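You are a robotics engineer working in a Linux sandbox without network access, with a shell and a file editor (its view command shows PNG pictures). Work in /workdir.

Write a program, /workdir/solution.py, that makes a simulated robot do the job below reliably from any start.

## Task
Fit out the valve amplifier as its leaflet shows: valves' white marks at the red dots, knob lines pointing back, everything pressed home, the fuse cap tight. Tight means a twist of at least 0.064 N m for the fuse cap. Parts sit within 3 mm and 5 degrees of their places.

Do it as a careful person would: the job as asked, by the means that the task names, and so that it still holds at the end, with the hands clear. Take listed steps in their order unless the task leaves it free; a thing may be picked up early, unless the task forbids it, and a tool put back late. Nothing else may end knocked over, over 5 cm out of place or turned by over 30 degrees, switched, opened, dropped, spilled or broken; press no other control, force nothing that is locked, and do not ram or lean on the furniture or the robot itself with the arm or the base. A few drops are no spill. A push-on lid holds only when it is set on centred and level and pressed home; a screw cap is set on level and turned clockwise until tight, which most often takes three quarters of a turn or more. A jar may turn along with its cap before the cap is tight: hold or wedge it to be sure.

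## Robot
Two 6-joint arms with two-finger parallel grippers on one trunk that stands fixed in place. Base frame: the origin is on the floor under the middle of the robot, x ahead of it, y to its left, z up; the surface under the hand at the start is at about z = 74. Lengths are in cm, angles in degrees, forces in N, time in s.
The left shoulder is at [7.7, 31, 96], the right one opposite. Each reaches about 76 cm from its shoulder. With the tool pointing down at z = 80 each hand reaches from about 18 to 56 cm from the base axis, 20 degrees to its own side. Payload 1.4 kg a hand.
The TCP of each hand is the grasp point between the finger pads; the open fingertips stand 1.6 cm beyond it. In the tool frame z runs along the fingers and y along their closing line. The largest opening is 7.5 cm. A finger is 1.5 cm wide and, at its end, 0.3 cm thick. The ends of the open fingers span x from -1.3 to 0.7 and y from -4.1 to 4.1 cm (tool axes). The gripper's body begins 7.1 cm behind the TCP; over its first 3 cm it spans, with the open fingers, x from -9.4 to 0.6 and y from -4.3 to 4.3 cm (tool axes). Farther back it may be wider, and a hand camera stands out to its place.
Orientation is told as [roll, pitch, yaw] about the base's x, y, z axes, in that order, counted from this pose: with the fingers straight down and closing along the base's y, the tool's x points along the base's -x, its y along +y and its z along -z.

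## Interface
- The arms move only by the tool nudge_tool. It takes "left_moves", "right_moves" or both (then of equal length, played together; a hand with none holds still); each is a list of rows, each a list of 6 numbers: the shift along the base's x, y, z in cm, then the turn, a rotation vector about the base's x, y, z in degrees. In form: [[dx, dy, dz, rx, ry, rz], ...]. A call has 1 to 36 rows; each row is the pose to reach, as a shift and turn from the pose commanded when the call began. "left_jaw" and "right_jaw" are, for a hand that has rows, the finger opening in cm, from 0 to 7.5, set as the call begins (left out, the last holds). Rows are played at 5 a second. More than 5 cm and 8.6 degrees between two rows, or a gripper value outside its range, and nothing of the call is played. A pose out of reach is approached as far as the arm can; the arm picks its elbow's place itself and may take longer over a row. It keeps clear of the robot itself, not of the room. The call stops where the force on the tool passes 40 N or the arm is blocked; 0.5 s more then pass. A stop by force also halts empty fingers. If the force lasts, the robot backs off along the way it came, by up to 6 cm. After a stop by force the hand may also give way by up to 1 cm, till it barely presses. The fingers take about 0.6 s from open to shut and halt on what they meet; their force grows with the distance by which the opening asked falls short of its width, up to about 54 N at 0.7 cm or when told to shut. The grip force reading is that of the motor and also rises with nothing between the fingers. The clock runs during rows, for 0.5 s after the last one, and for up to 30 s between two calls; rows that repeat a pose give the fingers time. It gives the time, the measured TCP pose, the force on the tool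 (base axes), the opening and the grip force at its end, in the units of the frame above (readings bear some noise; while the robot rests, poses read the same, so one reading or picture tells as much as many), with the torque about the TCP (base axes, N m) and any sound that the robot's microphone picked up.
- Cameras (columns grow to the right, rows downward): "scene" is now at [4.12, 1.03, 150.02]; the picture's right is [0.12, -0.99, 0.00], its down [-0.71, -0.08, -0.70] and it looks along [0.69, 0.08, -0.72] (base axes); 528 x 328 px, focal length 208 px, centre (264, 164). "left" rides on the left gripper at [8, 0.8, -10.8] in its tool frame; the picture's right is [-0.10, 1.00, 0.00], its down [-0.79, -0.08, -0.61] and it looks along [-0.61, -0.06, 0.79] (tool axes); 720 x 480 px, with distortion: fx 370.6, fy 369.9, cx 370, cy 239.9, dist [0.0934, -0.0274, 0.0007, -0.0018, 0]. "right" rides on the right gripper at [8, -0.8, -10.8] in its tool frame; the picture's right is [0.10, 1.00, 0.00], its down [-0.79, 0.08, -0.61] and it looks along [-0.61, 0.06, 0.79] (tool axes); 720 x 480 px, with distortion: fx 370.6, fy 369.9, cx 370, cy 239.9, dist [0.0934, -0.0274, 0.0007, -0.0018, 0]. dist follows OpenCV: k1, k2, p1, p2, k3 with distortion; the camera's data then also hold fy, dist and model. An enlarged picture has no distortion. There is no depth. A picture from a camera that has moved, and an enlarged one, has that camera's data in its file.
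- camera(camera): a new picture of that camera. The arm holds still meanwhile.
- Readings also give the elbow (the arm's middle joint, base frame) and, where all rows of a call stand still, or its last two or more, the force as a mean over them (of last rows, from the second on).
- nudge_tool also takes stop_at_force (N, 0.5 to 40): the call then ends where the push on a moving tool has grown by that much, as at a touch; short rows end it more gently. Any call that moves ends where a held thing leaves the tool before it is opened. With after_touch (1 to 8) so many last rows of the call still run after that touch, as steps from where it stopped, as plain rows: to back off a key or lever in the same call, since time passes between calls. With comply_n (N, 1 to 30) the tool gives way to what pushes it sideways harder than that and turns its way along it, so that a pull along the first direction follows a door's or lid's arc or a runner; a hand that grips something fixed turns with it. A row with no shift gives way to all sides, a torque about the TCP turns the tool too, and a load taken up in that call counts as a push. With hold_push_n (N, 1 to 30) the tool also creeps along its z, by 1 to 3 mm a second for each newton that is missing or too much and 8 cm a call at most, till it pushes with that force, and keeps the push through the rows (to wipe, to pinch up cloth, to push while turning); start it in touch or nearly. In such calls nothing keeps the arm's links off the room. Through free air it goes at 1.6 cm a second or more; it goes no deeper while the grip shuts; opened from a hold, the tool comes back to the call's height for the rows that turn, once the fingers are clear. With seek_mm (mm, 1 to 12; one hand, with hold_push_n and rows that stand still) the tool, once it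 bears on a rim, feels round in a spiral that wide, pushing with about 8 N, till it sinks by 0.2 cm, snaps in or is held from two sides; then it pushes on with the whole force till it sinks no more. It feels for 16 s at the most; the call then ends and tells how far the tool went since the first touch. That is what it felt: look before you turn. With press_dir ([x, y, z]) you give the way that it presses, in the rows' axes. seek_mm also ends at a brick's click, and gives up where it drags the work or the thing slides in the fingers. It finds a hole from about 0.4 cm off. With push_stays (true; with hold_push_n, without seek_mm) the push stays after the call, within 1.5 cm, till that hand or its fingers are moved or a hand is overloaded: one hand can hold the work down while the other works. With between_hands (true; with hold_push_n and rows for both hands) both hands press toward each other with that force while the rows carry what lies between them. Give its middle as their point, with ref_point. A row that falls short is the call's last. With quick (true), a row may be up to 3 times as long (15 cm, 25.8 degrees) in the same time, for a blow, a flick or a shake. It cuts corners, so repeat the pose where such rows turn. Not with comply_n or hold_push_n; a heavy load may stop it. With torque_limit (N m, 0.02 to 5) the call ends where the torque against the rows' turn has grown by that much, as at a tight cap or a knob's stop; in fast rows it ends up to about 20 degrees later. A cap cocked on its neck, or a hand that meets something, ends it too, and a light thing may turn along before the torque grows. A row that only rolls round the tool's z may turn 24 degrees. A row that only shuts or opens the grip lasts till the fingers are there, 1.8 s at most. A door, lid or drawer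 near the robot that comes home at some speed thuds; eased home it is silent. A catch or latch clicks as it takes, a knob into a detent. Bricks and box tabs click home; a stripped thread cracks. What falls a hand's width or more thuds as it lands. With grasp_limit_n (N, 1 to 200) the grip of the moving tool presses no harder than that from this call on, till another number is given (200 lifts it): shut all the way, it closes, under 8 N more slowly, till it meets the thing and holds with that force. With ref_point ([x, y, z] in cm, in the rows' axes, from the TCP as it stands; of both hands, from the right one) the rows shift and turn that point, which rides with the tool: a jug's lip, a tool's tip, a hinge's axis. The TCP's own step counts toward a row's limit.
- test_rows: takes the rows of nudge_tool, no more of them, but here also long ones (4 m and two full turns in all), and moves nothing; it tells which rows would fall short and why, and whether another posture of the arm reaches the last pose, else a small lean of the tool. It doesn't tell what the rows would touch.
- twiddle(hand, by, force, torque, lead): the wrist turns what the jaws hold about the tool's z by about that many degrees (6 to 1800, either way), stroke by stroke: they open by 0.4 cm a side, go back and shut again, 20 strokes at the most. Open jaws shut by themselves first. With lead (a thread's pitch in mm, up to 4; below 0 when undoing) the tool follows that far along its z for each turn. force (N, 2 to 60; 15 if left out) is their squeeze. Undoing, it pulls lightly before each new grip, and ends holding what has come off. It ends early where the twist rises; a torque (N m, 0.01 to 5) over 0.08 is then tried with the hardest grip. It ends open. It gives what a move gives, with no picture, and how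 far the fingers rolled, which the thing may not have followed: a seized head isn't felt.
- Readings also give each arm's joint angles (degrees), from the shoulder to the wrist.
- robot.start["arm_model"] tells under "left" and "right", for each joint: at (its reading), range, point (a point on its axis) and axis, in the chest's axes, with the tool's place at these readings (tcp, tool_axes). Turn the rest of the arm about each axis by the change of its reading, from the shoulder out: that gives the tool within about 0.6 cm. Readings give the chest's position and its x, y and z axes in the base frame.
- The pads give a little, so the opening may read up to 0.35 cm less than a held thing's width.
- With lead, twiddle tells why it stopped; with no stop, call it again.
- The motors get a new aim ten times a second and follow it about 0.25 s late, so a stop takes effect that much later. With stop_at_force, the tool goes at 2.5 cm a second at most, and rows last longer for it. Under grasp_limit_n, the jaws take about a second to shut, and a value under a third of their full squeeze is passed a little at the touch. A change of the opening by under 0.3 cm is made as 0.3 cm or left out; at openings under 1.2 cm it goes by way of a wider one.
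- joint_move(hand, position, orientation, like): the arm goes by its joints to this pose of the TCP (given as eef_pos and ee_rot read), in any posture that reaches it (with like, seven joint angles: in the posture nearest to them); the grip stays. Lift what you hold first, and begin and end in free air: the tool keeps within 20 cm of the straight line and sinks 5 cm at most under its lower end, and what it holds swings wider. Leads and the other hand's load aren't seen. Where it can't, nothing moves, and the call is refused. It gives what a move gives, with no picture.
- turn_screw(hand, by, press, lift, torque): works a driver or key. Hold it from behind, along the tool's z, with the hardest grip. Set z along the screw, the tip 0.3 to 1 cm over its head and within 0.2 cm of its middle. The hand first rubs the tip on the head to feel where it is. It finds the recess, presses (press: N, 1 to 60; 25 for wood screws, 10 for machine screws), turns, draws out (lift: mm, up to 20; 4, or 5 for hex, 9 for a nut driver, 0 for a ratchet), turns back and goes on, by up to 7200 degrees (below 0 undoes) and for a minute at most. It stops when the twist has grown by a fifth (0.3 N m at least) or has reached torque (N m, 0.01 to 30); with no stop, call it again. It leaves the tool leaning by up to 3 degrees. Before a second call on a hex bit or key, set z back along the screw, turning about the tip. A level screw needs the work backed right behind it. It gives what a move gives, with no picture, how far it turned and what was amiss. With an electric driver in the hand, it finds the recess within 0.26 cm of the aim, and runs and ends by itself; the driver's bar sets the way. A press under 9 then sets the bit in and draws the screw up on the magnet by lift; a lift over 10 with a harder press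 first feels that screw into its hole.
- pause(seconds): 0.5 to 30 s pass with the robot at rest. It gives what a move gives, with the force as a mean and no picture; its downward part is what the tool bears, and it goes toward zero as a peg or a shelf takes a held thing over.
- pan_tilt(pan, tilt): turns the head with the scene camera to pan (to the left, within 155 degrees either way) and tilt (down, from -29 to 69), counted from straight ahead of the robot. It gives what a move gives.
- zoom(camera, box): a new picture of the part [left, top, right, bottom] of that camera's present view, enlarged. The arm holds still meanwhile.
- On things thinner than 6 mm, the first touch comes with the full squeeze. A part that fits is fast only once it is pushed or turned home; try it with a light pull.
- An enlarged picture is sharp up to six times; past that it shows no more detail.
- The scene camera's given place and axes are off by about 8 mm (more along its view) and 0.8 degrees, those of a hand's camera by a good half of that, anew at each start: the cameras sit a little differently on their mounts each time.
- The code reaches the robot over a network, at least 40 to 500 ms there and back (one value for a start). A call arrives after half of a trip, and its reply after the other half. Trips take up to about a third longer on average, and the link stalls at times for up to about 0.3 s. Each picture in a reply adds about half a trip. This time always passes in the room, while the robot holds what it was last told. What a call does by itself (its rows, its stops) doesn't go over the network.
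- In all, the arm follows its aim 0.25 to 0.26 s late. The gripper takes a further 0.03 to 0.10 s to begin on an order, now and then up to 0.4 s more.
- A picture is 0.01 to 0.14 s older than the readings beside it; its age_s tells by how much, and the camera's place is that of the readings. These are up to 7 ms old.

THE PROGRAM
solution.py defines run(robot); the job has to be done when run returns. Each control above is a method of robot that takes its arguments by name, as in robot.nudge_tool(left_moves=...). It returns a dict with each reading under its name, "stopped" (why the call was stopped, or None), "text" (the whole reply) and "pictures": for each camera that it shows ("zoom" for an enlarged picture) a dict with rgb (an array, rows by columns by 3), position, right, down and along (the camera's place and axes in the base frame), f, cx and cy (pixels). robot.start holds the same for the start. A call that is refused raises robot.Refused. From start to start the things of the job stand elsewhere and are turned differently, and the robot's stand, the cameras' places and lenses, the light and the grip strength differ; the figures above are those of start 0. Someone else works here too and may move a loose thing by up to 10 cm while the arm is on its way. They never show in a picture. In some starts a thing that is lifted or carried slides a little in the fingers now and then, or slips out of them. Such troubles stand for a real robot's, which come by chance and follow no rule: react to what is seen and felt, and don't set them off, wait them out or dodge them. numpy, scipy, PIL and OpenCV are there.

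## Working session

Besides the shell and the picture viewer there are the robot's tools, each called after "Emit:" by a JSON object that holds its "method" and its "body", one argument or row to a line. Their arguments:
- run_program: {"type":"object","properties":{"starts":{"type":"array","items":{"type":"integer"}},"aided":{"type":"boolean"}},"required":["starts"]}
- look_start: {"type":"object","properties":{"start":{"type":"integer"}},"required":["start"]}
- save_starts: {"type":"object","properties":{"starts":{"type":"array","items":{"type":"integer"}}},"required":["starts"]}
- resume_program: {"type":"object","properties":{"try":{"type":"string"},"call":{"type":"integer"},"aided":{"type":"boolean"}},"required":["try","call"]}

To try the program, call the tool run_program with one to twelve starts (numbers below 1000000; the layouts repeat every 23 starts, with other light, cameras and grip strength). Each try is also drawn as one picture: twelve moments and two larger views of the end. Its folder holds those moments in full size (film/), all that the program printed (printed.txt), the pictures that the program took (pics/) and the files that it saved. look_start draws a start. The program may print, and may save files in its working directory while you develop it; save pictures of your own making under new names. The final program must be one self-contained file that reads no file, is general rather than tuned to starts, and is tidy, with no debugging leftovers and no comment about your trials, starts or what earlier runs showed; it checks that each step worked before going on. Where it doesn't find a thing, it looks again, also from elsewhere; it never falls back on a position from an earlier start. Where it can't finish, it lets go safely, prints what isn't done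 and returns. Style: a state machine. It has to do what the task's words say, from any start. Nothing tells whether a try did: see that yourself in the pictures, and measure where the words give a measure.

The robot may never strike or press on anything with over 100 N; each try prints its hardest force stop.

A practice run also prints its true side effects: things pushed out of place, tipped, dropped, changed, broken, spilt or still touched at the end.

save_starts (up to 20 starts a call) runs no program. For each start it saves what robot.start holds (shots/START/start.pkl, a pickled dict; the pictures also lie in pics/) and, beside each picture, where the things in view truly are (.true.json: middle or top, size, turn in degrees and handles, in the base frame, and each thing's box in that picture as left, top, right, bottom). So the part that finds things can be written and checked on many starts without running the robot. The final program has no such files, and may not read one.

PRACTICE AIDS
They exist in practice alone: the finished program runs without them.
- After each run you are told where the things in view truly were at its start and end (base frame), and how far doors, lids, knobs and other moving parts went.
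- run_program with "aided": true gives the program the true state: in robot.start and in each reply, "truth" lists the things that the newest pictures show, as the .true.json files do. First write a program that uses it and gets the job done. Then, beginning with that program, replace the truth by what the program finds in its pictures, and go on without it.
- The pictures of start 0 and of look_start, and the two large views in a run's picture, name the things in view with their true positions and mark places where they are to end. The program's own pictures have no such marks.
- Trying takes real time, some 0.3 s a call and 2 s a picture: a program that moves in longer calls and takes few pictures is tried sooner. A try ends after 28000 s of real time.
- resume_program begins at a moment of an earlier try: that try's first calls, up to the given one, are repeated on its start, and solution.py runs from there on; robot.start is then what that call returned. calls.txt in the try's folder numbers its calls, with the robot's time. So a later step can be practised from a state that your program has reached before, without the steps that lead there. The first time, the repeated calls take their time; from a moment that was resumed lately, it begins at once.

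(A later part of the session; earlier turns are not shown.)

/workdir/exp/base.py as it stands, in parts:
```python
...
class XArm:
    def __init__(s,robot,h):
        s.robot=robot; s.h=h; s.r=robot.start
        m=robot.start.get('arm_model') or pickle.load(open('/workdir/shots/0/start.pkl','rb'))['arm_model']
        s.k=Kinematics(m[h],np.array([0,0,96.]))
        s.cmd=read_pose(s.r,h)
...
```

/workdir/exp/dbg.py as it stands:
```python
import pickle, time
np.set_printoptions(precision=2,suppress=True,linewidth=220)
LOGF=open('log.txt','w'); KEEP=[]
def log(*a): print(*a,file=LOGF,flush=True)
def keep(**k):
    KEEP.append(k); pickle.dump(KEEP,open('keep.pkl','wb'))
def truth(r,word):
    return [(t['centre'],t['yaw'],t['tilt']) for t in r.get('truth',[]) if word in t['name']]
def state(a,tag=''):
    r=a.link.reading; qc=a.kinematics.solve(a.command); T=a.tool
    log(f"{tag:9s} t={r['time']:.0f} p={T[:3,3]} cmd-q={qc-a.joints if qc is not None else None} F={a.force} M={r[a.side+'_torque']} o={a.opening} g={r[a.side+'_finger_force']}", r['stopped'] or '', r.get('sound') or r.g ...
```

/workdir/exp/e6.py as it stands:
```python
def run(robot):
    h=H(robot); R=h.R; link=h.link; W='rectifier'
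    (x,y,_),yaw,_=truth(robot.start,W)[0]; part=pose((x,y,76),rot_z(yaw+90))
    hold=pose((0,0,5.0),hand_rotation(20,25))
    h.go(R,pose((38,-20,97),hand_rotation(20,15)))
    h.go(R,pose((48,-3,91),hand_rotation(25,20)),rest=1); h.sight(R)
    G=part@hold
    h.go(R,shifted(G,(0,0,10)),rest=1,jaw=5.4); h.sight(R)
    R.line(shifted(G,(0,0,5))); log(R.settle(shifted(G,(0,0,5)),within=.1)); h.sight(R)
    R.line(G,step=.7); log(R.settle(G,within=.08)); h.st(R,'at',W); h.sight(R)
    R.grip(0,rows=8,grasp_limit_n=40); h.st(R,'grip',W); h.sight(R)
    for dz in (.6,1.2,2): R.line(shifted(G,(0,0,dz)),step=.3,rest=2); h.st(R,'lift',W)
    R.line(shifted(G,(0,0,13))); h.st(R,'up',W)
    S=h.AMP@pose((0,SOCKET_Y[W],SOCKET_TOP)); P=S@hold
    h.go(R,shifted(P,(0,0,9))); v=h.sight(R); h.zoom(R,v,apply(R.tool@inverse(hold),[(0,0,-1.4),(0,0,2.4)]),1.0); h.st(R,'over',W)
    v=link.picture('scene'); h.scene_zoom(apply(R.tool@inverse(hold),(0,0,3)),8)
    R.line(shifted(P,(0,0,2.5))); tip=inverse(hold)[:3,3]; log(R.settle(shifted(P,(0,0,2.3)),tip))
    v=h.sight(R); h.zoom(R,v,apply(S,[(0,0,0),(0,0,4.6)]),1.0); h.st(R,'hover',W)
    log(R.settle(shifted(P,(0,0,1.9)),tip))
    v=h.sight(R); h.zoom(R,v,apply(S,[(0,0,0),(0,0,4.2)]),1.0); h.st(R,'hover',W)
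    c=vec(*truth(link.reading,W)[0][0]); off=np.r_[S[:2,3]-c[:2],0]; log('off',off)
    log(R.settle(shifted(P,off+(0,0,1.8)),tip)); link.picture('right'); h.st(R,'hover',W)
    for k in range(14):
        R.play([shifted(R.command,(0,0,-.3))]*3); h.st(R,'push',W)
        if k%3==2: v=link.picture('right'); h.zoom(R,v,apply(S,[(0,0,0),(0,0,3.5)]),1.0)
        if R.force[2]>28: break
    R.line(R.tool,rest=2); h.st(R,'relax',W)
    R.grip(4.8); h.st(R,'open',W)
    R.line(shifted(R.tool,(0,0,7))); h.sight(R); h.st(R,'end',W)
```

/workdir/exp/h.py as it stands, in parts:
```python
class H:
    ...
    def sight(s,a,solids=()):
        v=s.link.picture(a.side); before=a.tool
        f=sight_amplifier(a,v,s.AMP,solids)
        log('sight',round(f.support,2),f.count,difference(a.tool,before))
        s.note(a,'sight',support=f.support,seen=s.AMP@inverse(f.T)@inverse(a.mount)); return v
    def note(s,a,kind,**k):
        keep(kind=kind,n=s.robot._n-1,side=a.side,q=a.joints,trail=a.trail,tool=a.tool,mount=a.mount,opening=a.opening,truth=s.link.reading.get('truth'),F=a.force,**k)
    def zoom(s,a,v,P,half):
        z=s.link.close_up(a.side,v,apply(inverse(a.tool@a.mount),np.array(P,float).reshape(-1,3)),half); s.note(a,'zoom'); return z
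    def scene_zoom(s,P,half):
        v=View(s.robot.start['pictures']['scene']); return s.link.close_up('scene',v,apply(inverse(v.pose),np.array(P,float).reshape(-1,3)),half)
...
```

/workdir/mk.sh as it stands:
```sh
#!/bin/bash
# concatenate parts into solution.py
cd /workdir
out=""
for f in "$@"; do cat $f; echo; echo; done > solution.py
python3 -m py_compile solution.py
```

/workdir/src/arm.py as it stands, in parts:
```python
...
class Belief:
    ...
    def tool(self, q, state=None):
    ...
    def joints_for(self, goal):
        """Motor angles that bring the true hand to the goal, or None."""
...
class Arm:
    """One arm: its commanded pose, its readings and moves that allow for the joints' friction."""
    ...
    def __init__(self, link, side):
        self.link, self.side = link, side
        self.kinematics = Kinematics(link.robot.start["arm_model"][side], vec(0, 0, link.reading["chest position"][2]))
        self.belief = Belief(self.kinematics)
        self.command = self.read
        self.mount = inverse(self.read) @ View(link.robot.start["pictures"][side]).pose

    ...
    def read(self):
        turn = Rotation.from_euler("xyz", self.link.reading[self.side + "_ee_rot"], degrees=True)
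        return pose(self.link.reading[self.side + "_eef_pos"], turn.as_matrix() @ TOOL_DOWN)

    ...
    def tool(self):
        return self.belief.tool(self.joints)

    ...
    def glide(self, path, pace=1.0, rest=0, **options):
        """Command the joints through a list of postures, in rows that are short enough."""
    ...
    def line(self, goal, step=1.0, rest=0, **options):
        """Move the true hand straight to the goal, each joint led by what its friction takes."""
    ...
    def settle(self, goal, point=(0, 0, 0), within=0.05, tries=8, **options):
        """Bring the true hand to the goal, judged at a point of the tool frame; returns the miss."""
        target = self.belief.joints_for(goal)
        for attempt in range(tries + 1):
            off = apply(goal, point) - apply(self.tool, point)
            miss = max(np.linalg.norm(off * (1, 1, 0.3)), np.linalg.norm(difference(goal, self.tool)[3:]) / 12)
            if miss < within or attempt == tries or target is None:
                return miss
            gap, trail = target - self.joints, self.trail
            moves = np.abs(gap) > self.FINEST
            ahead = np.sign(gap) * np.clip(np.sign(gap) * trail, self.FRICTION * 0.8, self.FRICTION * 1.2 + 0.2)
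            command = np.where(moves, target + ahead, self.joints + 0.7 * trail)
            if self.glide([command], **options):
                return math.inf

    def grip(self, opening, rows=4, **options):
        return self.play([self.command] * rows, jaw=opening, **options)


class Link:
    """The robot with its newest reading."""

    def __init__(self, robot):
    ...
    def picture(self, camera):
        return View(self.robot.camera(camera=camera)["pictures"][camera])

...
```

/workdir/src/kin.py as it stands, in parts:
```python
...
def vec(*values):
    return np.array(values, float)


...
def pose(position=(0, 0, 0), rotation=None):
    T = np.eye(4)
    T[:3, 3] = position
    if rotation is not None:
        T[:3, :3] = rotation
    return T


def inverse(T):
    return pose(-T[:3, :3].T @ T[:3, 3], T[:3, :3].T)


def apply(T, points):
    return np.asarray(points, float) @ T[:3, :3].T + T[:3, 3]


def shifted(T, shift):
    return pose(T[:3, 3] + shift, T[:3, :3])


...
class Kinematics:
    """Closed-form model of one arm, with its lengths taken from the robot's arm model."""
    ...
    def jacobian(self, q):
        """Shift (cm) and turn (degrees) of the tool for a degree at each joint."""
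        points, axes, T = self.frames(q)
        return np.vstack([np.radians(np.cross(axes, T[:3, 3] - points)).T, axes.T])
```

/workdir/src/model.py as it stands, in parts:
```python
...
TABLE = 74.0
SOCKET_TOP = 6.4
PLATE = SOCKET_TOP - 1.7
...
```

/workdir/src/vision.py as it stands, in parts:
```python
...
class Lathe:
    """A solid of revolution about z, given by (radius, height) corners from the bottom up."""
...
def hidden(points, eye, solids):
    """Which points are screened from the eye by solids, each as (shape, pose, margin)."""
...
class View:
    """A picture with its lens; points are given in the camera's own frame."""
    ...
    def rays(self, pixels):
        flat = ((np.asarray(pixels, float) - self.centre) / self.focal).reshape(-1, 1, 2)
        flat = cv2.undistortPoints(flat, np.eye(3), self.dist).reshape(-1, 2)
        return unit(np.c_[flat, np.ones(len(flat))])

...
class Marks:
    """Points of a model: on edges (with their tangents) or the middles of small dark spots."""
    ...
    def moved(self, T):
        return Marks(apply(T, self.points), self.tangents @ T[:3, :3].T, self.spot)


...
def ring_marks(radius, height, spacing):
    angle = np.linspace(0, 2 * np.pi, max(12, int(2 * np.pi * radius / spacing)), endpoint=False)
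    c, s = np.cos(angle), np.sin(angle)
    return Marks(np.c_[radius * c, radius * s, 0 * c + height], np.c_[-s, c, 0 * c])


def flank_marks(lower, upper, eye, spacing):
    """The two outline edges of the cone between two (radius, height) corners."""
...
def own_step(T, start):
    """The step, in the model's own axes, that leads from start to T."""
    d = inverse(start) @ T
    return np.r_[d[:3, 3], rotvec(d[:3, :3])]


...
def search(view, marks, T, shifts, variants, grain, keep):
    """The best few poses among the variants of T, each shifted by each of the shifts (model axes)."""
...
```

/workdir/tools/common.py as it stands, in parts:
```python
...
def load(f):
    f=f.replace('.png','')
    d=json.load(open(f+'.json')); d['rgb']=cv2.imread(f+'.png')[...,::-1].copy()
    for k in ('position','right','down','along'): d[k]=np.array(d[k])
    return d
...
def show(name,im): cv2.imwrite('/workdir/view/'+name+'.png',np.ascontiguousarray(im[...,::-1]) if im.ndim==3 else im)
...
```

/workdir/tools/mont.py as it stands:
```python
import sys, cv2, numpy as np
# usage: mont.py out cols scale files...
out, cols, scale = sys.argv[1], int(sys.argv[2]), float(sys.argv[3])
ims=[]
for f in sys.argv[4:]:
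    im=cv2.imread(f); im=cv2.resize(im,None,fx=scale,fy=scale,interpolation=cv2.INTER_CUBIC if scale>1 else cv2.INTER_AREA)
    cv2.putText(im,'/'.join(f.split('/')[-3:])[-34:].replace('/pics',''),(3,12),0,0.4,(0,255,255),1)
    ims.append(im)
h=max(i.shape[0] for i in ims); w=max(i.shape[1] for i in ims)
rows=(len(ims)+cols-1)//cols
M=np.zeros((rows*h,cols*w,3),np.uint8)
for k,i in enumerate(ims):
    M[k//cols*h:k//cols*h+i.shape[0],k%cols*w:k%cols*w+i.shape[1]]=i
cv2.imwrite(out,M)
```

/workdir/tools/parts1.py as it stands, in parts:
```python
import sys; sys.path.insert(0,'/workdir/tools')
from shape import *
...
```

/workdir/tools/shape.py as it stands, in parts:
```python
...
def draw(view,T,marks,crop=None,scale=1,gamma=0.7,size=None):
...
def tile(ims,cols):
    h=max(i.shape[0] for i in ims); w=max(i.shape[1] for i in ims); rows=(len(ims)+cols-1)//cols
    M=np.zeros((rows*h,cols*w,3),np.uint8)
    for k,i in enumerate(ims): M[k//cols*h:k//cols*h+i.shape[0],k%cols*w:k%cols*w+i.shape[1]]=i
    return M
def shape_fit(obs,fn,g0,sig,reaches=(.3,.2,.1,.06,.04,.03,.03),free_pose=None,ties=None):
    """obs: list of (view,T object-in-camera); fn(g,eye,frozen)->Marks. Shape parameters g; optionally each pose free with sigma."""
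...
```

```bash
cd /workdir && cat $(ls -d runs/* | tail -1)/log.txt; ls $(ls -d runs/* | tail -1)/pics | grep png | tr '\n' ' '
```

```text
True [  8.01  -0.59 -11.04]
True [  7.38   0.61 -10.83]
sight 0.92 347 [-0.09 -0.39 -0.66  0.42  1.2  -2.74]
sight 0.92 231 [-0.06  0.35 -0.03  0.19 -0.08  0.24]
0.06711727149431346
sight 0.9 194 [ 0.07  0.07  0.04  0.13 -0.16 -0.04]
0.054510727407229204
at      t=17 p=[ 50.75 -17.03  80.98] tr=[-0.12  0.6   0.08 -0.51  0.3   0.29] F=[-4.7 -0.9  0.1] M=[-0.02, -0.04, -0.01] o=5.4 g=0.1 [([50.8, -17.0, 79.6], -102.0, 0)]  
sight 0.85 165 [ 0.11  0.02 -0.02 -0.01 -0.06  0.04]
grip    t=20 p=[ 51.02 -16.94  81.  ] tr=[-0.19  0.56  0.13 -0.15  0.11 -0.02] F=[-0.81  0.03  1.15] M=[0.02, 0.03, 0.01] o=3.64 g=32.1 [([50.8, -17.0, 79.7], -102.0, 1)]  
sight 0.85 167 [ 0.   -0.   -0.01  0.06  0.06 -0.  ]
lift    t=23 p=[ 50.88 -16.98  81.33] tr=[-0.01 -1.13 -0.4   0.86  0.04 -0.35] F=[ 1.1   0.07 -2.4 ] M=[0.02, -0.04, 0.0] o=3.64 g=32.3 [([50.7, -17.0, 79.9], -102.0, 1)]  
lift    t=25 p=[ 50.9  -16.88  82.1 ] tr=[ 0.06 -1.07 -0.08  0.47  0.28  0.03] F=[ 2.41  0.21 -2.24] M=[0.02, -0.09, 0.01] o=3.64 g=32.5 [([50.7, -17.1, 80.7], -102.0, 1)]  
lift    t=27 p=[ 50.62 -17.11  82.73] tr=[-0.17 -1.09 -0.28 -0.04 -0.02  0.11] F=[ 0.39  0.42 -1.95] M=[0.02, -0.06, 0.02] o=3.64 g=32.5 [([50.4, -17.2, 81.3], -102.0, 1)]  
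up      t=30 p=[ 50.61 -16.93  93.64] tr=[ 0.08 -1.09 -0.47  0.13 -0.11  0.03] F=[-1.8 -1.  -2.8] M=[0.01, -0.05, 0.02] o=3.64 g=32.6 [([50.3, -17.1, 92.2], -102.0, 1)]  
sight 0.83 147 [-0.05 -0.19 -0.   -0.12  0.19 -0.33]
over    t=32 p=[54.06 -7.36 94.7 ] tr=[ 0.3   0.61 -0.5   0.31 -0.02  0.05] F=[-7.  -3.6 -3.1] M=[0.04, -0.07, -0.02] o=3.64 g=32.3 [([53.9, -7.4, 93.4], -91.0, 1)]  
0.15021134518000304
sight 0.82 221 [-0.08  0.07 -0.1  -0.03  0.07  0.11]
hover   t=45 p=[54.04 -6.91 87.57] tr=[-0.01 -0.94 -0.34 -0.13  0.1   0.13] F=[ 4.3  2.7 -0.6] M=[-0.03, 0.03, 0.04] o=3.64 g=31.8 [([53.9, -6.9, 86.2], -90.0, 1)]  
0.12112874245924285
sight 0.8 225 [ 0.05 -0.04  0.09  0.07 -0.08 -0.05]
hover   t=55 p=[53.93 -6.93 87.31] tr=[-0.03  0.75 -0.84  0.23  0.27 -0.02] F=[-7.5 -4.5 -1.6] M=[0.07, -0.02, 0.01] o=3.6 g=31.9 [([53.8, -7.0, 86.0], -90.0, 1)]  
off [0.2 0.1 0. ]
0.15473843762300524
hover   t=65 p=[54.12 -6.88 87.13] tr=[ 0.23 -0.96  0.8  -1.22  0.76 -0.38] F=[6.6 2.9 0.6] M=[-0.05, 0.12, -0.04] o=3.6 g=31.9 [([53.8, -6.8, 85.7], -90.0, 1)]  
push    t=67 p=[54.07 -6.78 87.05] tr=[ 0.07 -0.81  1.   -1.49  0.63 -0.44] F=[4.79 2.85 2.69] M=[-0.01, 0.1, -0.03] o=3.6 g=31.3 [([53.8, -6.8, 85.7], -90.0, 1)]  
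push    t=68 p=[54.06 -6.78 86.94] tr=[ 0.07 -0.74  1.3  -1.85  0.67 -0.35] F=[5.32 2.9  3.07] M=[-0.01, 0.14, -0.03] o=3.6 g=31.5 [([53.8, -6.8, 85.6], -90.0, 1)]  
push    t=70 p=[54.04 -6.79 86.89] tr=[ 0.06 -0.23  0.89 -1.66  0.65 -0.35] F=[4.3  2.32 3.5 ] M=[-0.04, 0.18, -0.05] o=3.6 g=31.6 [([53.8, -6.8, 85.6], -90.0, 1)]  
push    t=72 p=[54.05 -6.74 86.87] tr=[ 0.02 -0.24  1.56 -2.31  0.63 -0.39] F=[4.66 2.27 4.65] M=[-0.06, 0.16, 0.0] o=3.6 g=30.7 [([53.8, -6.8, 85.5], -90.0, 1)]  
push    t=74 p=[54.05 -6.78 86.79] tr=[ 0.08  0.26  1.08 -2.03  0.75 -0.32] F=[3.45 2.2  4.68] M=[-0.03, 0.16, -0.04] o=3.6 g=31.7 [([53.8, -6.8, 85.5], -90.0, 1)]  
push    t=75 p=[54.03 -6.78 86.78] tr=[ 0.04  0.65  1.   -2.14  0.62 -0.36] F=[2.5  1.67 5.39] M=[-0.06, 0.22, -0.02] o=3.6 g=31.4 [([53.8, -6.8, 85.5], -90.0, 1)]  
push    t=78 p=[54.03 -6.78 86.75] tr=[ 0.03  1.1   0.71 -2.01  0.6  -0.35] F=[1.74 1.33 5.6 ] M=[-0.05, 0.18, -0.03] o=3.6 g=31.7 [([53.8, -6.8, 85.5], -90.0, 1)]  
push    t=79 p=[54.05 -6.77 86.74] tr=[ 0.03  1.27  1.05 -2.42  0.59 -0.35] F=[1.03 1.21 6.08] M=[-0.04, 0.23, -0.01] o=3.6 g=31.3 [([53.8, -6.8, 85.5], -90.0, 2)]  
push    t=80 p=[54.2  -6.65 86.51] tr=[ 0.    1.48  0.69 -1.67  0.65 -0.36] F=[1.75 0.69 4.72] M=[-0.06, 0.19, 0.05] o=3.6 g=30.8 [([53.9, -6.7, 85.2], -90.0, 3)]  
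push    t=83 p=[54.21 -6.65 86.49] tr=[ 0.01  1.7   0.91 -2.    0.69 -0.26] F=[1.34 1.2  6.99] M=[-0.01, 0.2, 0.03] o=3.6 g=31.4 [([53.9, -6.7, 85.2], -90.0, 3)]  
push    t=84 p=[54.24 -6.64 86.46] tr=[ 0.02  1.86  1.22 -2.37  0.69 -0.25] F=[0.47 0.77 7.82] M=[-0.02, 0.24, 0.05] o=3.6 g=31.7 [([54.0, -6.7, 85.2], -90.0, 3)]  
push    t=86 p=[54.28 -6.62 86.45] tr=[ 0.02  1.99  1.63 -2.8   0.68 -0.25] F=[1.42 1.42 9.51] M=[-0.02, 0.23, 0.05] o=3.6 g=31.2 [([54.0, -6.6, 85.2], -90.0, 4)]  
push    t=88 p=[54.35 -6.64 86.42] tr=[ 0.07  2.21  1.8  -2.99  0.7  -0.2 ] F=[ 0.65  0.88 10.36] M=[0.07, 0.15, 0.06] o=3.6 g=30.5 [([54.0, -6.6, 85.2], -90.0, 4)]  
push    t=90 p=[54.32 -6.59 86.4 ] tr=[ 0.01  2.49  1.9  -3.27  0.71 -0.16] F=[ 1.4   0.68 11.18] M=[0.05, 0.2, 0.06] o=3.6 g=31.4 [([54.0, -6.6, 85.2], -90.0, 4)]  
relax   t=91 p=[54.28 -6.59 86.53] tr=[-0.02  1.06  0.05 -0.22  0.28 -0.18] F=[3.52 1.94 3.41] M=[0.04, 0.11, -0.09] o=3.6 g=31.0 [([54.0, -6.6, 85.2], -90.0, 4)]  
open    t=93 p=[54.04 -6.74 85.95] tr=[ 0.03  1.16 -1.37  0.71  0.32 -0.15] F=[-0.48 -0.12  0.97] M=[0.0, 0.03, -0.02] o=4.79 g=0.1 [([53.9, -6.8, 85.2], -90.0, 2)]  
sight 0.78 173 [-0.1   0.1   0.01  0.02  0.1   0.19]
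end     t=95 p=[53.89 -6.77 92.68] tr=[ 0.1   0.97 -1.14  0.77  0.23 -0.04] F=[-7.4 -4.2 -3.6] M=[0.07, -0.07, -0.03] o=4.79 g=0.0 [([53.9, -6.8, 85.2], -90.0, 2)]  
000_left.png 000_right.png 000_scene.png 004_right.png 006_right.png 009_right.png 012_right.png 015_right.png 022_right.png 024_zoom.png 025_scene.png 026_zoom.png 038_right.png 039_zoom.png 050_right.png 051_zoom.png 061_right.png 066_right.png 067_zoom.png 072_right.png 073_zoom.png 078_right.png 079_zoom.png 084_right.png 085_zoom.png 093_right.png 
```

```bash
cd /workdir && P=runs/011_start0/pics; python3 tools/mont.py view/m1.png 3 0.8 $P/012_right.png $P/022_right.png $P/024_zoom.png $P/026_zoom.png $P/039_zoom.png $P/051_zoom.png $P/067_zoom.png $P/085_zoom.png $P/093_right.png
```

```text
(no output)
```

View /workdir/view/m1.png

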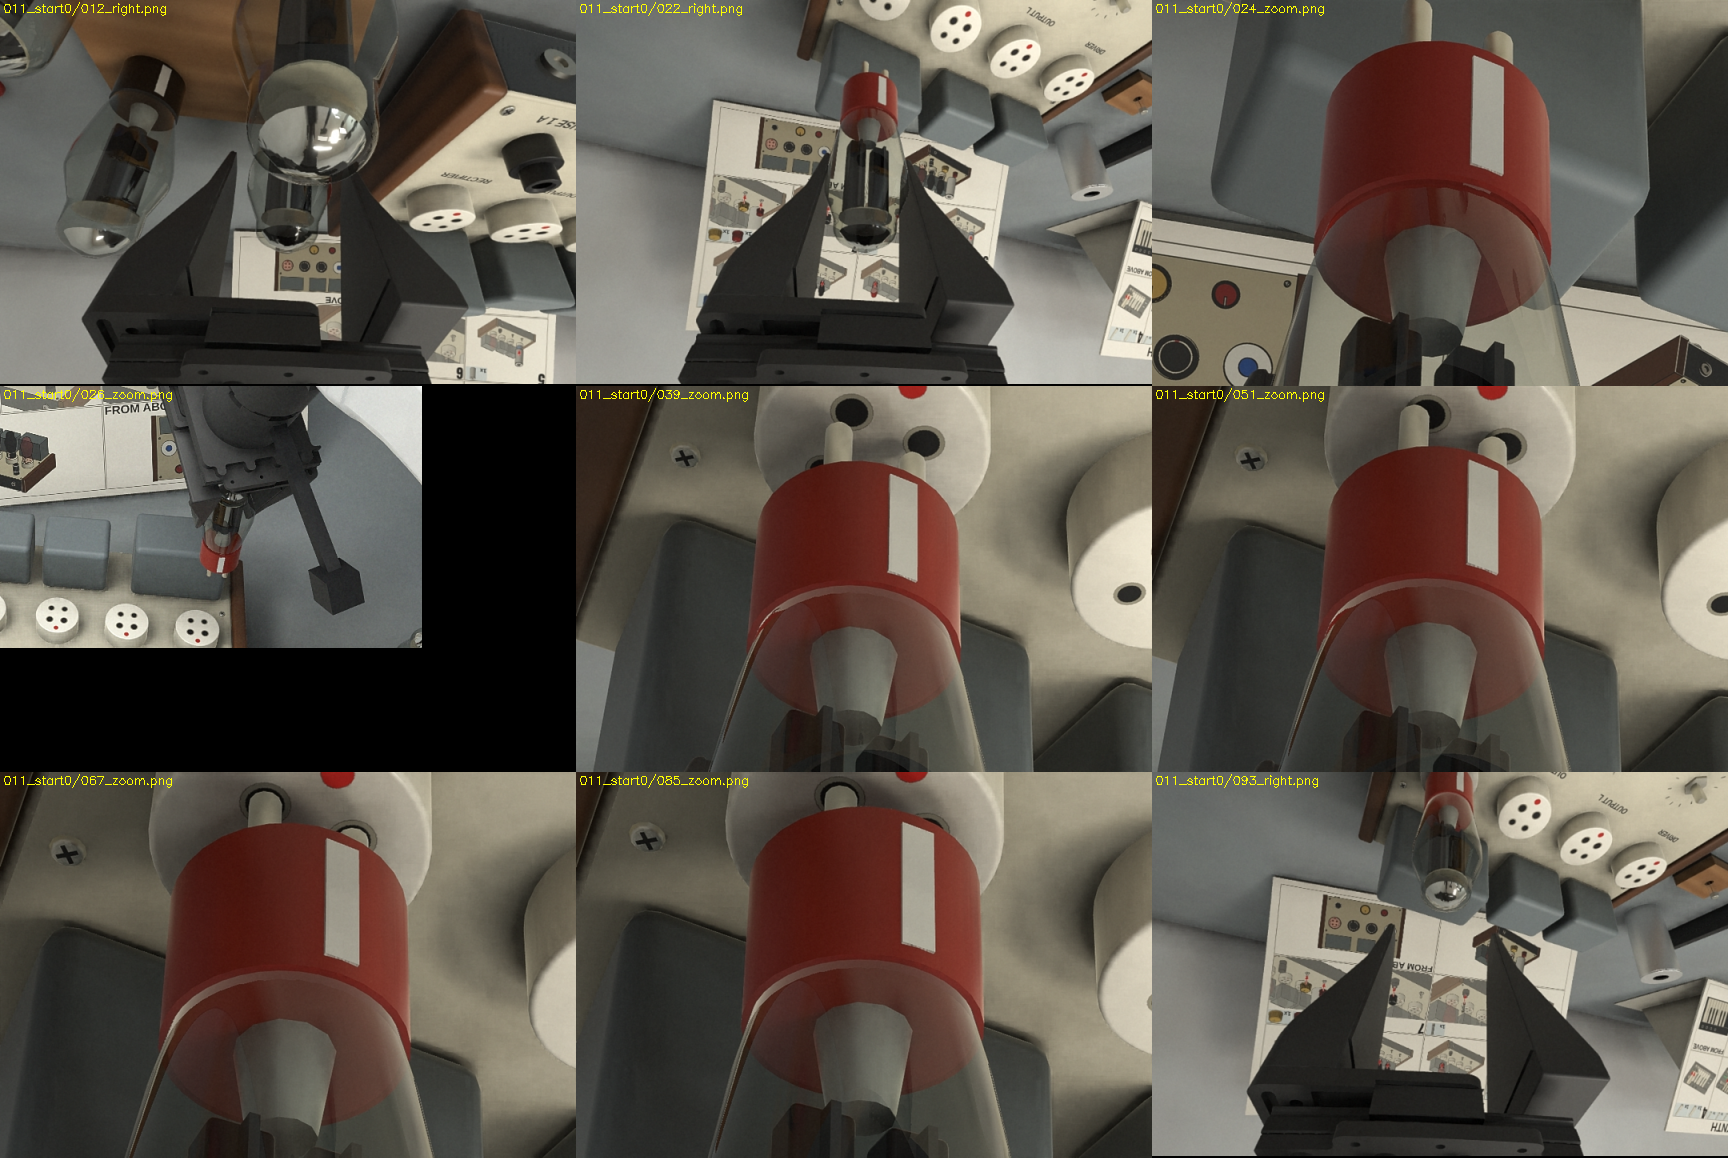

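```bash
cd /workdir && cat > tools/stiff.py <<'EOF'
import sys,re; sys.path.insert(0,'/workdir/tools')
from common import *
st=pickle.load(open('/workdir/shots/0/start.pkl','rb')); K=Kinematics(st['arm_model']['right'],np.array([0,0,96.]))
rows=[]
for k in pickle.load(open('runs/007_start0/keep.pkl','rb')):
    if k['kind']=='push': rows.append((k['q'],k['qc']-k['q'],k['F'],k['M']))
q=[k['q'] for k in pickle.load(open('runs/011_start0/keep.pkl','rb'))][-3]
for l in open('runs/011_start0/log.txt'):
    if l.startswith(('push','hover','relax','open')):
        g=lambda n:np.array(re.search(n+r'=\[([^\]]*)\]',l).group(1).replace(',',' ').split(),float)
        rows.append((q,g('tr'),g('F'),g('M')))
T=[];D=[]
for q,tr,F,M in rows:
    J=K.jacobian(q); J=np.vstack([np.degrees(J[:3])/100,J[3:]])
    T.append(-J.T@np.r_[F,M]); D.append(np.radians(tr))
T=np.array(T);D=np.array(D)
for j in range(6):
    for name,s in (('a',slice(0,9)),('b',slice(9,None))):
        c=np.polyfit(D[s,j],T[s,j],1); print(j,name,c,np.std(T[s,j]-np.polyval(c,D[s,j])),np.ptp(T[s,j]))
EOF
python3 tools/stiff.py
```

```text
0 a [-26.751   0.051] 0.08583620047197019 0.250588
0 b [23.406 -0.147] 0.19578107965271277 0.7968839999999991
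1 a [82.382 -0.081] 0.26035537050596197 6.659632933437037
1 b [60.153  1.737] 1.3365498129230635 7.328055355577581
2 a [69.095 -0.122] 0.13090453389492182 0.7070492676283634
2 b [79.669  0.929] 0.718231769422803 6.592383552997772
3 a [10.096  0.035] 0.07670421520515917 0.9338786407717925
3 b [-18.265   0.252] 0.7071612303361839 3.6975590124555158
4 a [95.299  0.057] 0.04158892809573337 0.14266570399993875
4 b [5.068 0.017] 0.06469864020036038 0.24708660326155252
5 a [2.738 0.004] 0.018683215707771955 0.055389372159773916
5 b [ 6.669 -0.002] 0.038842764922557414 0.1762500135968165
```

```bash
cd /workdir && python3 - <<'EOF'
s=open('src/arm.py').read()
a=s.index('            gap, trail = target'); b=s.index('    def grip(self')
new='''            gap, trail = target - self.joints, self.trail
            moves, way = np.abs(gap) > self.FINEST, np.sign(gap)
            ahead = way * np.clip(way * trail + 0.3 * self.FRICTION, 0.6 * self.FRICTION, 2.0)
            if self.glide([np.where(moves, target + ahead, self.joints + 0.8 * trail)], **options):
                return math.inf

    def bearing(self, goal, force, point):
        """The command under which the hand, held at the goal, presses with this force at a tool point."""
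        q = self.belief.joints_for(goal)
        at = apply(goal, point)
        slopes = np.array([(apply(self.belief.tool(q + 0.01 * e), point) - at) / 0.01 for e in np.eye(6)])
        return q + np.degrees(np.degrees(slopes @ force) / 100 / self.STIFFNESS)

'''
s=s[:a]+new+s[b:]
open('src/arm.py','w').write(s)
s=open('exp/e6.py').read()
a=s.index("    R.line(shifted(P,(0,0,2.5)))")
s=s[:a]+'''    R.line(shifted(P,(0,0,2.5))); tip=inverse(hold)[:3,3]
    def settle(G,n=8):
        for i in range(n):
            m=R.settle(G,tip,tries=1); log('   ',round(m,3),apply(G,tip)-apply(R.tool,tip),R.belief.joints_for(G)-R.joints,R.trail)
            if m<.05: break
    v=h.sight(R); settle(shifted(P,(0,0,2.1)))
    v=h.sight(R); h.zoom(R,v,apply(S,[(0,0,0),(0,0,4.2)]),1.0); h.st(R,'hover',W)
    R.line(shifted(P,(0,0,1.2)),step=.3); h.st(R,'in',W)
    for f in np.arange(2.5,28,2.5):
        R.glide([R.bearing(shifted(P,(0,0,.3)),vec(0,0,-f),(0,0,0))],pace=.25,rest=2); h.st(R,'push%g'%f,W)
        if f in (10,20): v=link.picture('right'); h.zoom(R,v,apply(S,[(0,0,0),(0,0,3.5)]),1.0)
        if link.reading['stopped']: break
    v=h.sight(R); h.zoom(R,v,apply(S,[(0,0,0),(0,0,3.5)]),1.0)
    R.glide([R.joints],pace=.5,rest=2); h.st(R,'relax',W)
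    R.glide([R.joints],pace=.5,rest=2); h.st(R,'relax',W); h.sight(R)
    R.grip(4.8); h.st(R,'open',W)
    R.line(shifted(R.tool,(0,0,7))); h.sight(R); h.st(R,'end',W)
'''
s=s.replace("    v=link.picture('scene'); h.scene_zoom(apply(R.tool@inverse(hold),(0,0,3)),8)\n","")
open('exp/e6.py','w').write(s)
EOF
./mk.sh src/{kin,vision,model,arm,see}.py exp/dbg.py exp/h.py exp/e6.py
```

```text
(no output)
```

Emit:
{"method": "run_program", "body": {
  "starts": [0],
  "aided": true
}}

```text
start 0: the program ran to its end; ended at 82 s after 57 calls; force stops 0; side effects: none; picture: runs/012_start0/film.png
truly, at the start (base frame, cm): small driver valve middle [44.7, -25.1, 79.0], turned -37.0 degrees; black output valve middle [43.7, -18.0, 79.9], turned -52.0 degrees; black output valve middle [51.8, -24.2, 79.9], turned -122.0 degrees; red rectifier valve middle [50.8, -17.0, 79.6], turned -102.0 degrees; valve shield middle [62.6, 26.3, 78.8], turned -112.0 degrees; fuse cap middle [41.5, 24.3, 75.1], turned -111.0 degrees; large knob middle [36.9, 15.9, 74.9], turned -51.0 degrees; small knob middle [57.2, -35.2, 74.9], turned -96.0 degrees; black key middle [48.2, 34.0, 75.3], turned -89.0 degrees; white high c key middle [50.7, 44.4, 74.8], turned -91.0 degrees; white d key middle [50.7, 49.8, 74.8], turned -92.0 degrees; white f key middle [50.7, 39.0, 74.8], turned -91.0 degrees; white a key middle [50.7, 55.2, 74.8], turned -92.0 degrees; black key middle [60.0, 34.0, 75.3], turned -88.0 degrees; fuse block middle [54.7, 24.8, 74.8], turned -90.0 degrees; valve block middle [47.8, -21.1, 75.0], turned -82.0 degrees
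truly, at the end (base frame, cm): glass fuse middle [54.7, 24.8, 76.0], turned -90.0 degrees; small driver valve middle [44.7, -25.1, 79.0], turned -37.0 degrees; black output valve middle [43.7, -18.0, 79.9], turned -52.0 degrees; black output valve middle [51.8, -24.2, 79.9], turned -122.0 degrees; red rectifier valve middle [53.8, -6.8, 84.6], turned -90.0 degrees; valve shield middle [62.6, 26.3, 78.8], turned -112.0 degrees; fuse cap middle [41.5, 24.3, 75.1], turned -111.0 degrees; large knob middle [36.9, 15.9, 74.9], turned -51.0 degrees; small knob middle [57.2, -35.2, 74.9], turned -96.0 degrees; valve amplifier middle [54.0, 2.0, 79.7], turned -90.0 degrees; valve block middle [47.7, -21.1, 75.0], turned -82.0 degrees; amplifier leaflet middle [82.8, 3.6, 87.3], turned -77.0 degrees; black key middle [48.2, 34.0, 75.3], turned -89.0 degrees; white high c key middle [50.7, 44.4, 74.8], turned -91.0 degrees; white d key middle [50.7, 49.8, 74.8], turned -92.0 degrees; white f key middle [50.7, 39.0, 74.8], turned -91.0 degrees
```

```bash
cd /workdir && tail -n +13 $(ls -d runs/* | tail -1)/log.txt; ls $(ls -d runs/* | tail -1)/pics | grep png | tr '\n' ' '
```

```text
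lift    t=27 p=[ 50.77 -17.08  81.81] tr=[-0.08 -1.2  -0.51  0.74  0.38  0.16] F=[ 1.08  0.04 -2.59] M=[0.03, -0.04, 0.01] o=3.64 g=32.3 [([50.7, -17.1, 80.5], -102.0, 1)]  
lift    t=30 p=[ 50.6  -17.    82.67] tr=[ 0.04 -1.01 -0.61  0.42  0.01 -0.35] F=[-0.52 -0.63 -2.43] M=[0.02, -0.02, -0.01] o=3.64 g=32.1 [([50.5, -17.3, 81.3], -102.0, 1)]  
up      t=33 p=[ 50.77 -17.16  93.6 ] tr=[-0.06 -1.19 -0.46  0.33 -0.36  0.02] F=[-0.6  1.3 -1.5] M=[-0.01, -0.01, 0.02] o=3.64 g=32.2 [([50.6, -17.2, 92.3], -102.0, 1)]  
sight 0.84 147 [-0.02 -0.15  0.01 -0.08  0.12 -0.27]
over    t=34 p=[53.98 -7.32 94.72] tr=[ 0.16  1.37 -1.93  1.11 -0.38 -0.23] F=[-9.  -4.4 -3.9] M=[0.03, -0.02, -0.01] o=3.64 g=32.3 [([53.9, -7.4, 93.4], -91.0, 2)]  
sight 0.85 225 [-0.   -0.08 -0.04 -0.1  -0.   -0.18]
    0.226 [ 0.13 -0.18  0.12] [-0.13 -0.12 -0.01 -0.    0.32  0.12] [ 0.14  0.41  0.22 -0.66 -0.16 -0.02]
    0.165 [0.06 0.1  0.38] [ 0.06 -0.01 -0.82  0.68  0.01  0.1 ] [-0.06 -0.49 -0.63  0.15  0.19 -0.03]
    0.202 [ 0.18 -0.01  0.3 ] [-0.1   0.04 -0.7   0.41 -0.01  0.04] [ 0.02 -0.35 -1.41  0.64  0.13 -0.08]
    0.202 [-0.17 -0.06 -0.29] [ 0.04  0.03  0.52 -0.2   0.07  0.09] [-0.08 -0.28 -0.96  0.52  0.19 -0.01]
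    0.058 [ 0.06 -0.    0.06] [ 0.    0.07 -0.24  0.13  0.12  0.14] [-0.1  -0.19 -0.09 -0.02  0.2   0.04]
    0.106 [0.   0.11 0.02] [ 0.09  0.07 -0.15  0.03  0.02  0.13] [ 0.01 -0.15 -0.31  0.18  0.31  0.02]
    0.092 [ 0.09 -0.01  0.06] [-0.06 -0.01 -0.08 -0.07 -0.    0.08] [ 0.06 -0.2  -0.46  0.05  0.23 -0.03]
    0.108 [0.05 0.09 0.07] [ 0.1   0.04 -0.18 -0.    0.13  0.13] [-0.02 -0.11 -0.47  0.1   0.31  0.03]
sight 0.83 225 [-0.08  0.16  0.02  0.09  0.04  0.24]
hover   t=47 p=[53.88 -6.84 87.45] tr=[-0.02 -0.11 -0.47  0.1   0.31  0.03] F=[-5.4 -2.7 -1.6] M=[0.02, -0.01, 0.0] o=3.64 g=32.7 [([53.8, -6.8, 86.1], -90.0, 1)]  
in      t=50 p=[53.9  -6.93 86.87] tr=[-0.14  0.91  0.73 -1.08  0.54  0.17] F=[-3.3 -1.1  1.8] M=[0.01, 0.05, 0.0] o=3.64 g=32.0 [([53.8, -6.8, 85.6], -90.0, 1)]  
push2.5 t=52 p=[53.81 -6.85 86.68] tr=[-0.07  1.91  0.98 -0.39  0.16 -0.09] F=[3.14 2.05 6.94] M=[-0.06, 0.13, 0.01] o=3.64 g=32.5 [([53.7, -6.8, 85.5], -90.0, 1)]  
push5   t=53 p=[53.8  -6.81 86.34] tr=[-0.1   2.44  1.51  0.68  0.12 -0.13] F=[-2.72 -1.24  5.68] M=[0.01, 0.06, 0.0] o=3.6 g=31.9 [([53.8, -6.8, 85.2], -90.0, 1)]  
push7.5 t=55 p=[53.77 -6.84 86.21] tr=[-0.09  3.31  1.85  1.68  0.04 -0.21] F=[-2.78 -1.18  7.88] M=[0.01, 0.08, -0.01] o=3.6 g=32.0 [([53.8, -6.8, 85.1], -90.0, 1)]  
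push10  t=57 p=[53.74 -6.84 86.13] tr=[-0.07  4.28  2.12  2.78  0.11 -0.2 ] F=[-3.24 -1.25 10.24] M=[0.0, 0.01, -0.02] o=3.6 g=31.6 [([53.8, -6.8, 85.1], -90.0, 1)]  
push12.5 t=59 p=[53.71 -6.85 86.01] tr=[-0.11  5.24  2.32  3.94 -0.   -0.14] F=[ 0.8   0.93 14.07] M=[-0.04, 0.12, -0.03] o=3.6 g=32.0 [([53.8, -6.8, 85.0], -90.0, 1)]  
push15  t=61 p=[53.71 -6.86 85.91] tr=[-0.07  5.91  3.14  4.58  0.04 -0.19] F=[ 1.43  1.38 16.39] M=[-0.03, 0.14, -0.05] o=3.6 g=31.3 [([53.8, -6.8, 85.0], -90.0, 1)]  
push17.5 t=63 p=[53.63 -6.88 85.45] tr=[-0.11  6.41  3.49  5.66 -0.06 -0.16] F=[-1.49 -0.8  16.32] M=[0.11, 0.06, -0.02] o=3.6 g=31.8 [([53.8, -6.8, 84.6], -90.0, 1)]  heard: snap
push20  t=64 p=[53.56 -6.96 85.38] tr=[-0.05  7.47  3.65  6.67 -0.05 -0.28] F=[ 0.23  0.41 19.43] M=[0.13, 0.13, 0.01] o=3.6 g=32.1 [([53.8, -6.8, 84.6], -90.0, 1)]  
push22.5 t=67 p=[53.38 -7.04 85.14] tr=[-0.01  8.38  3.74  7.6   0.05 -0.26] F=[ 0.72  0.35 21.98] M=[0.14, 0.09, -0.03] o=3.6 g=31.6 [([53.8, -6.8, 84.6], -90.0, 1)]  
push25  t=69 p=[53.36 -6.98 85.05] tr=[-0.03  8.68  5.32  7.55  0.13 -0.28] F=[-2.51 -1.38 23.25] M=[0.23, 0.03, 0.01] o=3.6 g=31.5 [([53.8, -6.8, 84.6], -90.0, 1)]  
push27.5 t=70 p=[53.3  -7.06 84.88] tr=[ 0.06  9.68  5.36  8.75  0.19 -0.3 ] F=[ 1.37  0.41 26.48] M=[0.19, 0.13, -0.06] o=3.6 g=31.6 [([53.8, -6.8, 84.6], -90.0, 1)]  
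sight 0.11 278 [ 0. -0.  0.  0. -0.  0.]
relax   t=75 p=[53.81 -6.85 85.8 ] tr=[ 0.04  0.98 -0.1   1.03  0.02 -0.09] F=[3.57 1.95 3.62] M=[0.03, 0.04, -0.05] o=3.6 g=31.5 [([53.8, -6.8, 84.6], -90.0, 1)]  
relax   t=76 p=[53.83 -6.84 85.83] tr=[-0.    0.06 -0.07  0.11 -0.01  0.  ] F=[-1.41 -0.75  0.12] M=[0.06, -0.03, -0.03] o=3.6 g=31.1 [([53.8, -6.8, 84.6], -90.0, 1)]  
sight 0.77 244 [ 0.03 -0.    0.04 -0.08 -0.06 -0.03]
open    t=79 p=[53.86 -6.84 85.88] tr=[-0.    0.06 -0.05  0.09 -0.01  0.  ] F=[0.12 0.41 0.12] M=[0.03, 0.01, 0.02] o=4.82 g=0.0 [([53.8, -6.8, 84.6], -90.0, 1)]  
sight 0.8 174 [-0.05 -0.08  0.02 -0.04  0.13 -0.08]
end     t=81 p=[53.83 -6.87 92.88] tr=[ 0.05  1.15 -1.    0.96  0.1   0.11] F=[ 0.4 -1.9 -0.4] M=[0.0, -0.05, 0.07] o=4.82 g=0.0 [([53.8, -6.8, 84.6], -90.0, 1)]  
000_left.png 000_right.png 000_scene.png 004_right.png 006_right.png 009_right.png 015_right.png 017_right.png 025_right.png 027_zoom.png 029_right.png 040_right.png 041_zoom.png 048_right.png 050_zoom.png 056_right.png 057_zoom.png 062_right.png 063_zoom.png 067_right.png 071_right.png 
```

```bash
cd /workdir
sed -i 's/^SOCKET_TOP = 6.4/SOCKET_TOP = 6.9/' src/model.py
cat > tools/parts2.py <<'EOF'
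import sys; sys.path.insert(0,'/workdir/tools')
from shape import *
P='/workdir/runs/005_start0/pics/'
def lathe_marks(profile,rings,flanks,eye,sp):
    m=Marks()
    for i in rings: m+=ring_marks(1.0,0,sp).moved(np.diag([profile[i][0],profile[i][0],1,1])).moved(pose((0,0,profile[i][1])))
    for i in flanks:
        f=flank_marks(profile[i],profile[i+1],eye,1e9)
        (r1,z1),(r2,z2)=profile[i],profile[i+1]
        for p,t in zip(f.points,f.tangents):
            L=np.hypot(r2-r1,z2-z1); m+=Marks(p+t*L*np.linspace(-.42,.42,12)[:,None],t)
    return m
def fit(name,xyz,prof,g0,sig,rings,flanks,px,extra=None,reaches=(.2,.12,.08,.05,.03,.02,.02,.015),sp=.1):
    v=View(load(P+name)); T=inverse(v.pose)@pose(xyz)
    top=apply(T,(0,0,prof(g0)[-1][1])); d=v.rays([px])[0]*np.linalg.norm(top); T=shifted(T,d-top)
    def fn(g,eye,T,k):
        pr=prof(g); m=lathe_marks(pr,rings,flanks,eye,sp)
        if extra: m+=extra(g)
        return m,(~hidden(m.points,eye,[(Lathe(pr),np.eye(4),-.03)]) if k is not None else None)
    g,s,Ts,st=shape_fit([(v,T)],fn,g0,sig,reaches=reaches,free_pose=(1,1,1,2,2,.01))
    print(name,g,s,st,own_step(Ts[0],T)); m,vis=fn(g,inverse(Ts[0])[:3,3],Ts[0],0)
    return draw(v,Ts[0],m[vis],crop=40,size=(520,520))
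ims=[fit('013_zoom',(57.2,-35.2,74),lambda g:[(g[0],0),(g[0],g[1]),(g[2],g[1]+.05),(g[3],g[5]-.1),(g[4],g[5])],(1.05,.35,1.0,.88,.82,1.87),(.001,.1,.1,.1,.1,.001),(0,4),(0,2),(293,338)),
 fit('044_zoom',(36.9,15.9,74),lambda g:[(g[0],0),(g[0],g[1]),(g[2],g[1]+.05),(g[3],g[5]-.1),(g[4],g[5])],(1.45,.35,1.35,1.25,1.17,1.87),(.001,.1,.1,.1,.1,.001),(0,4),(0,2),(403,270)),
 fit('040_zoom',(41.5,24.3,74),lambda g:[(g[0],0),(g[0],g[2]-.08),(g[1],g[2])],(.98,.9,2.2),(.1,.1,.001),(0,2),(0,),(385,268)),
 fit('058_zoom',(62.6,26.3,74),lambda g:[(g[0],0),(g[0],g[2]-.08),(g[1],g[2])],(2,1.93,9.6,.75),(.001,.1,.2,.1),(0,2),(0,),(387,366),extra=lambda g:ring_marks(1,0,.2).moved(np.diag([g[3],g[3],1,1])).moved(pose((0,0,g[2]))),reaches=(.4,.3,.2,.1,.06,.04,.04)),
 fit('037_zoom',(54.7,24.8,74.4),lambda g:[(g[3],1.2),(g[3],g[1]),(g[0],g[1]),(g[0],3.2-.05),(g[2],3.2)],(.3,2.6,.26,.28,.36),(.001,.1,.05,.05,.1),(2,4),(0,2),(374,312),extra=lambda g:ring_marks(1,0,.3).moved(np.diag([g[4],g[4],1,1])).moved(pose((0,0,1.2))),reaches=(.1,.08,.05,.03,.02,.02),sp=.25)]
show('p',tile(ims,3))
EOF
python3 tools/parts2.py
```

```text
013_zoom [1.05  0.352 1.03  0.935 0.915 1.87 ] [0.001 0.1   0.008 0.007 0.004 0.001] [0.61] [-0.278  0.03   0.307 -0.172 -0.075 -0.   ]
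044_zoom [1.45  0.349 1.326 1.264 1.277 1.87 ] [0.001 0.1   0.008 0.008 0.003 0.001] [0.68] [-0.147  0.09   0.285  1.524 -0.144  0.   ]
040_zoom [1.001 0.913 2.2  ] [0.005 0.006 0.001] [0.78] [ 0.203  0.064 -0.236  2.534  0.596 -0.   ]
058_zoom [2.    1.967 9.575 0.762] [0.001 0.011 0.073 0.006] [0.67] [-0.262  0.286  0.309  1.789 -0.199 -0.   ]
037_zoom [0.3   2.651 0.243 0.274 0.319] [0.001 0.006 0.004 0.002 0.005] [0.89] [-0.293  0.139  0.248  2.354 -1.589  0.002]
```

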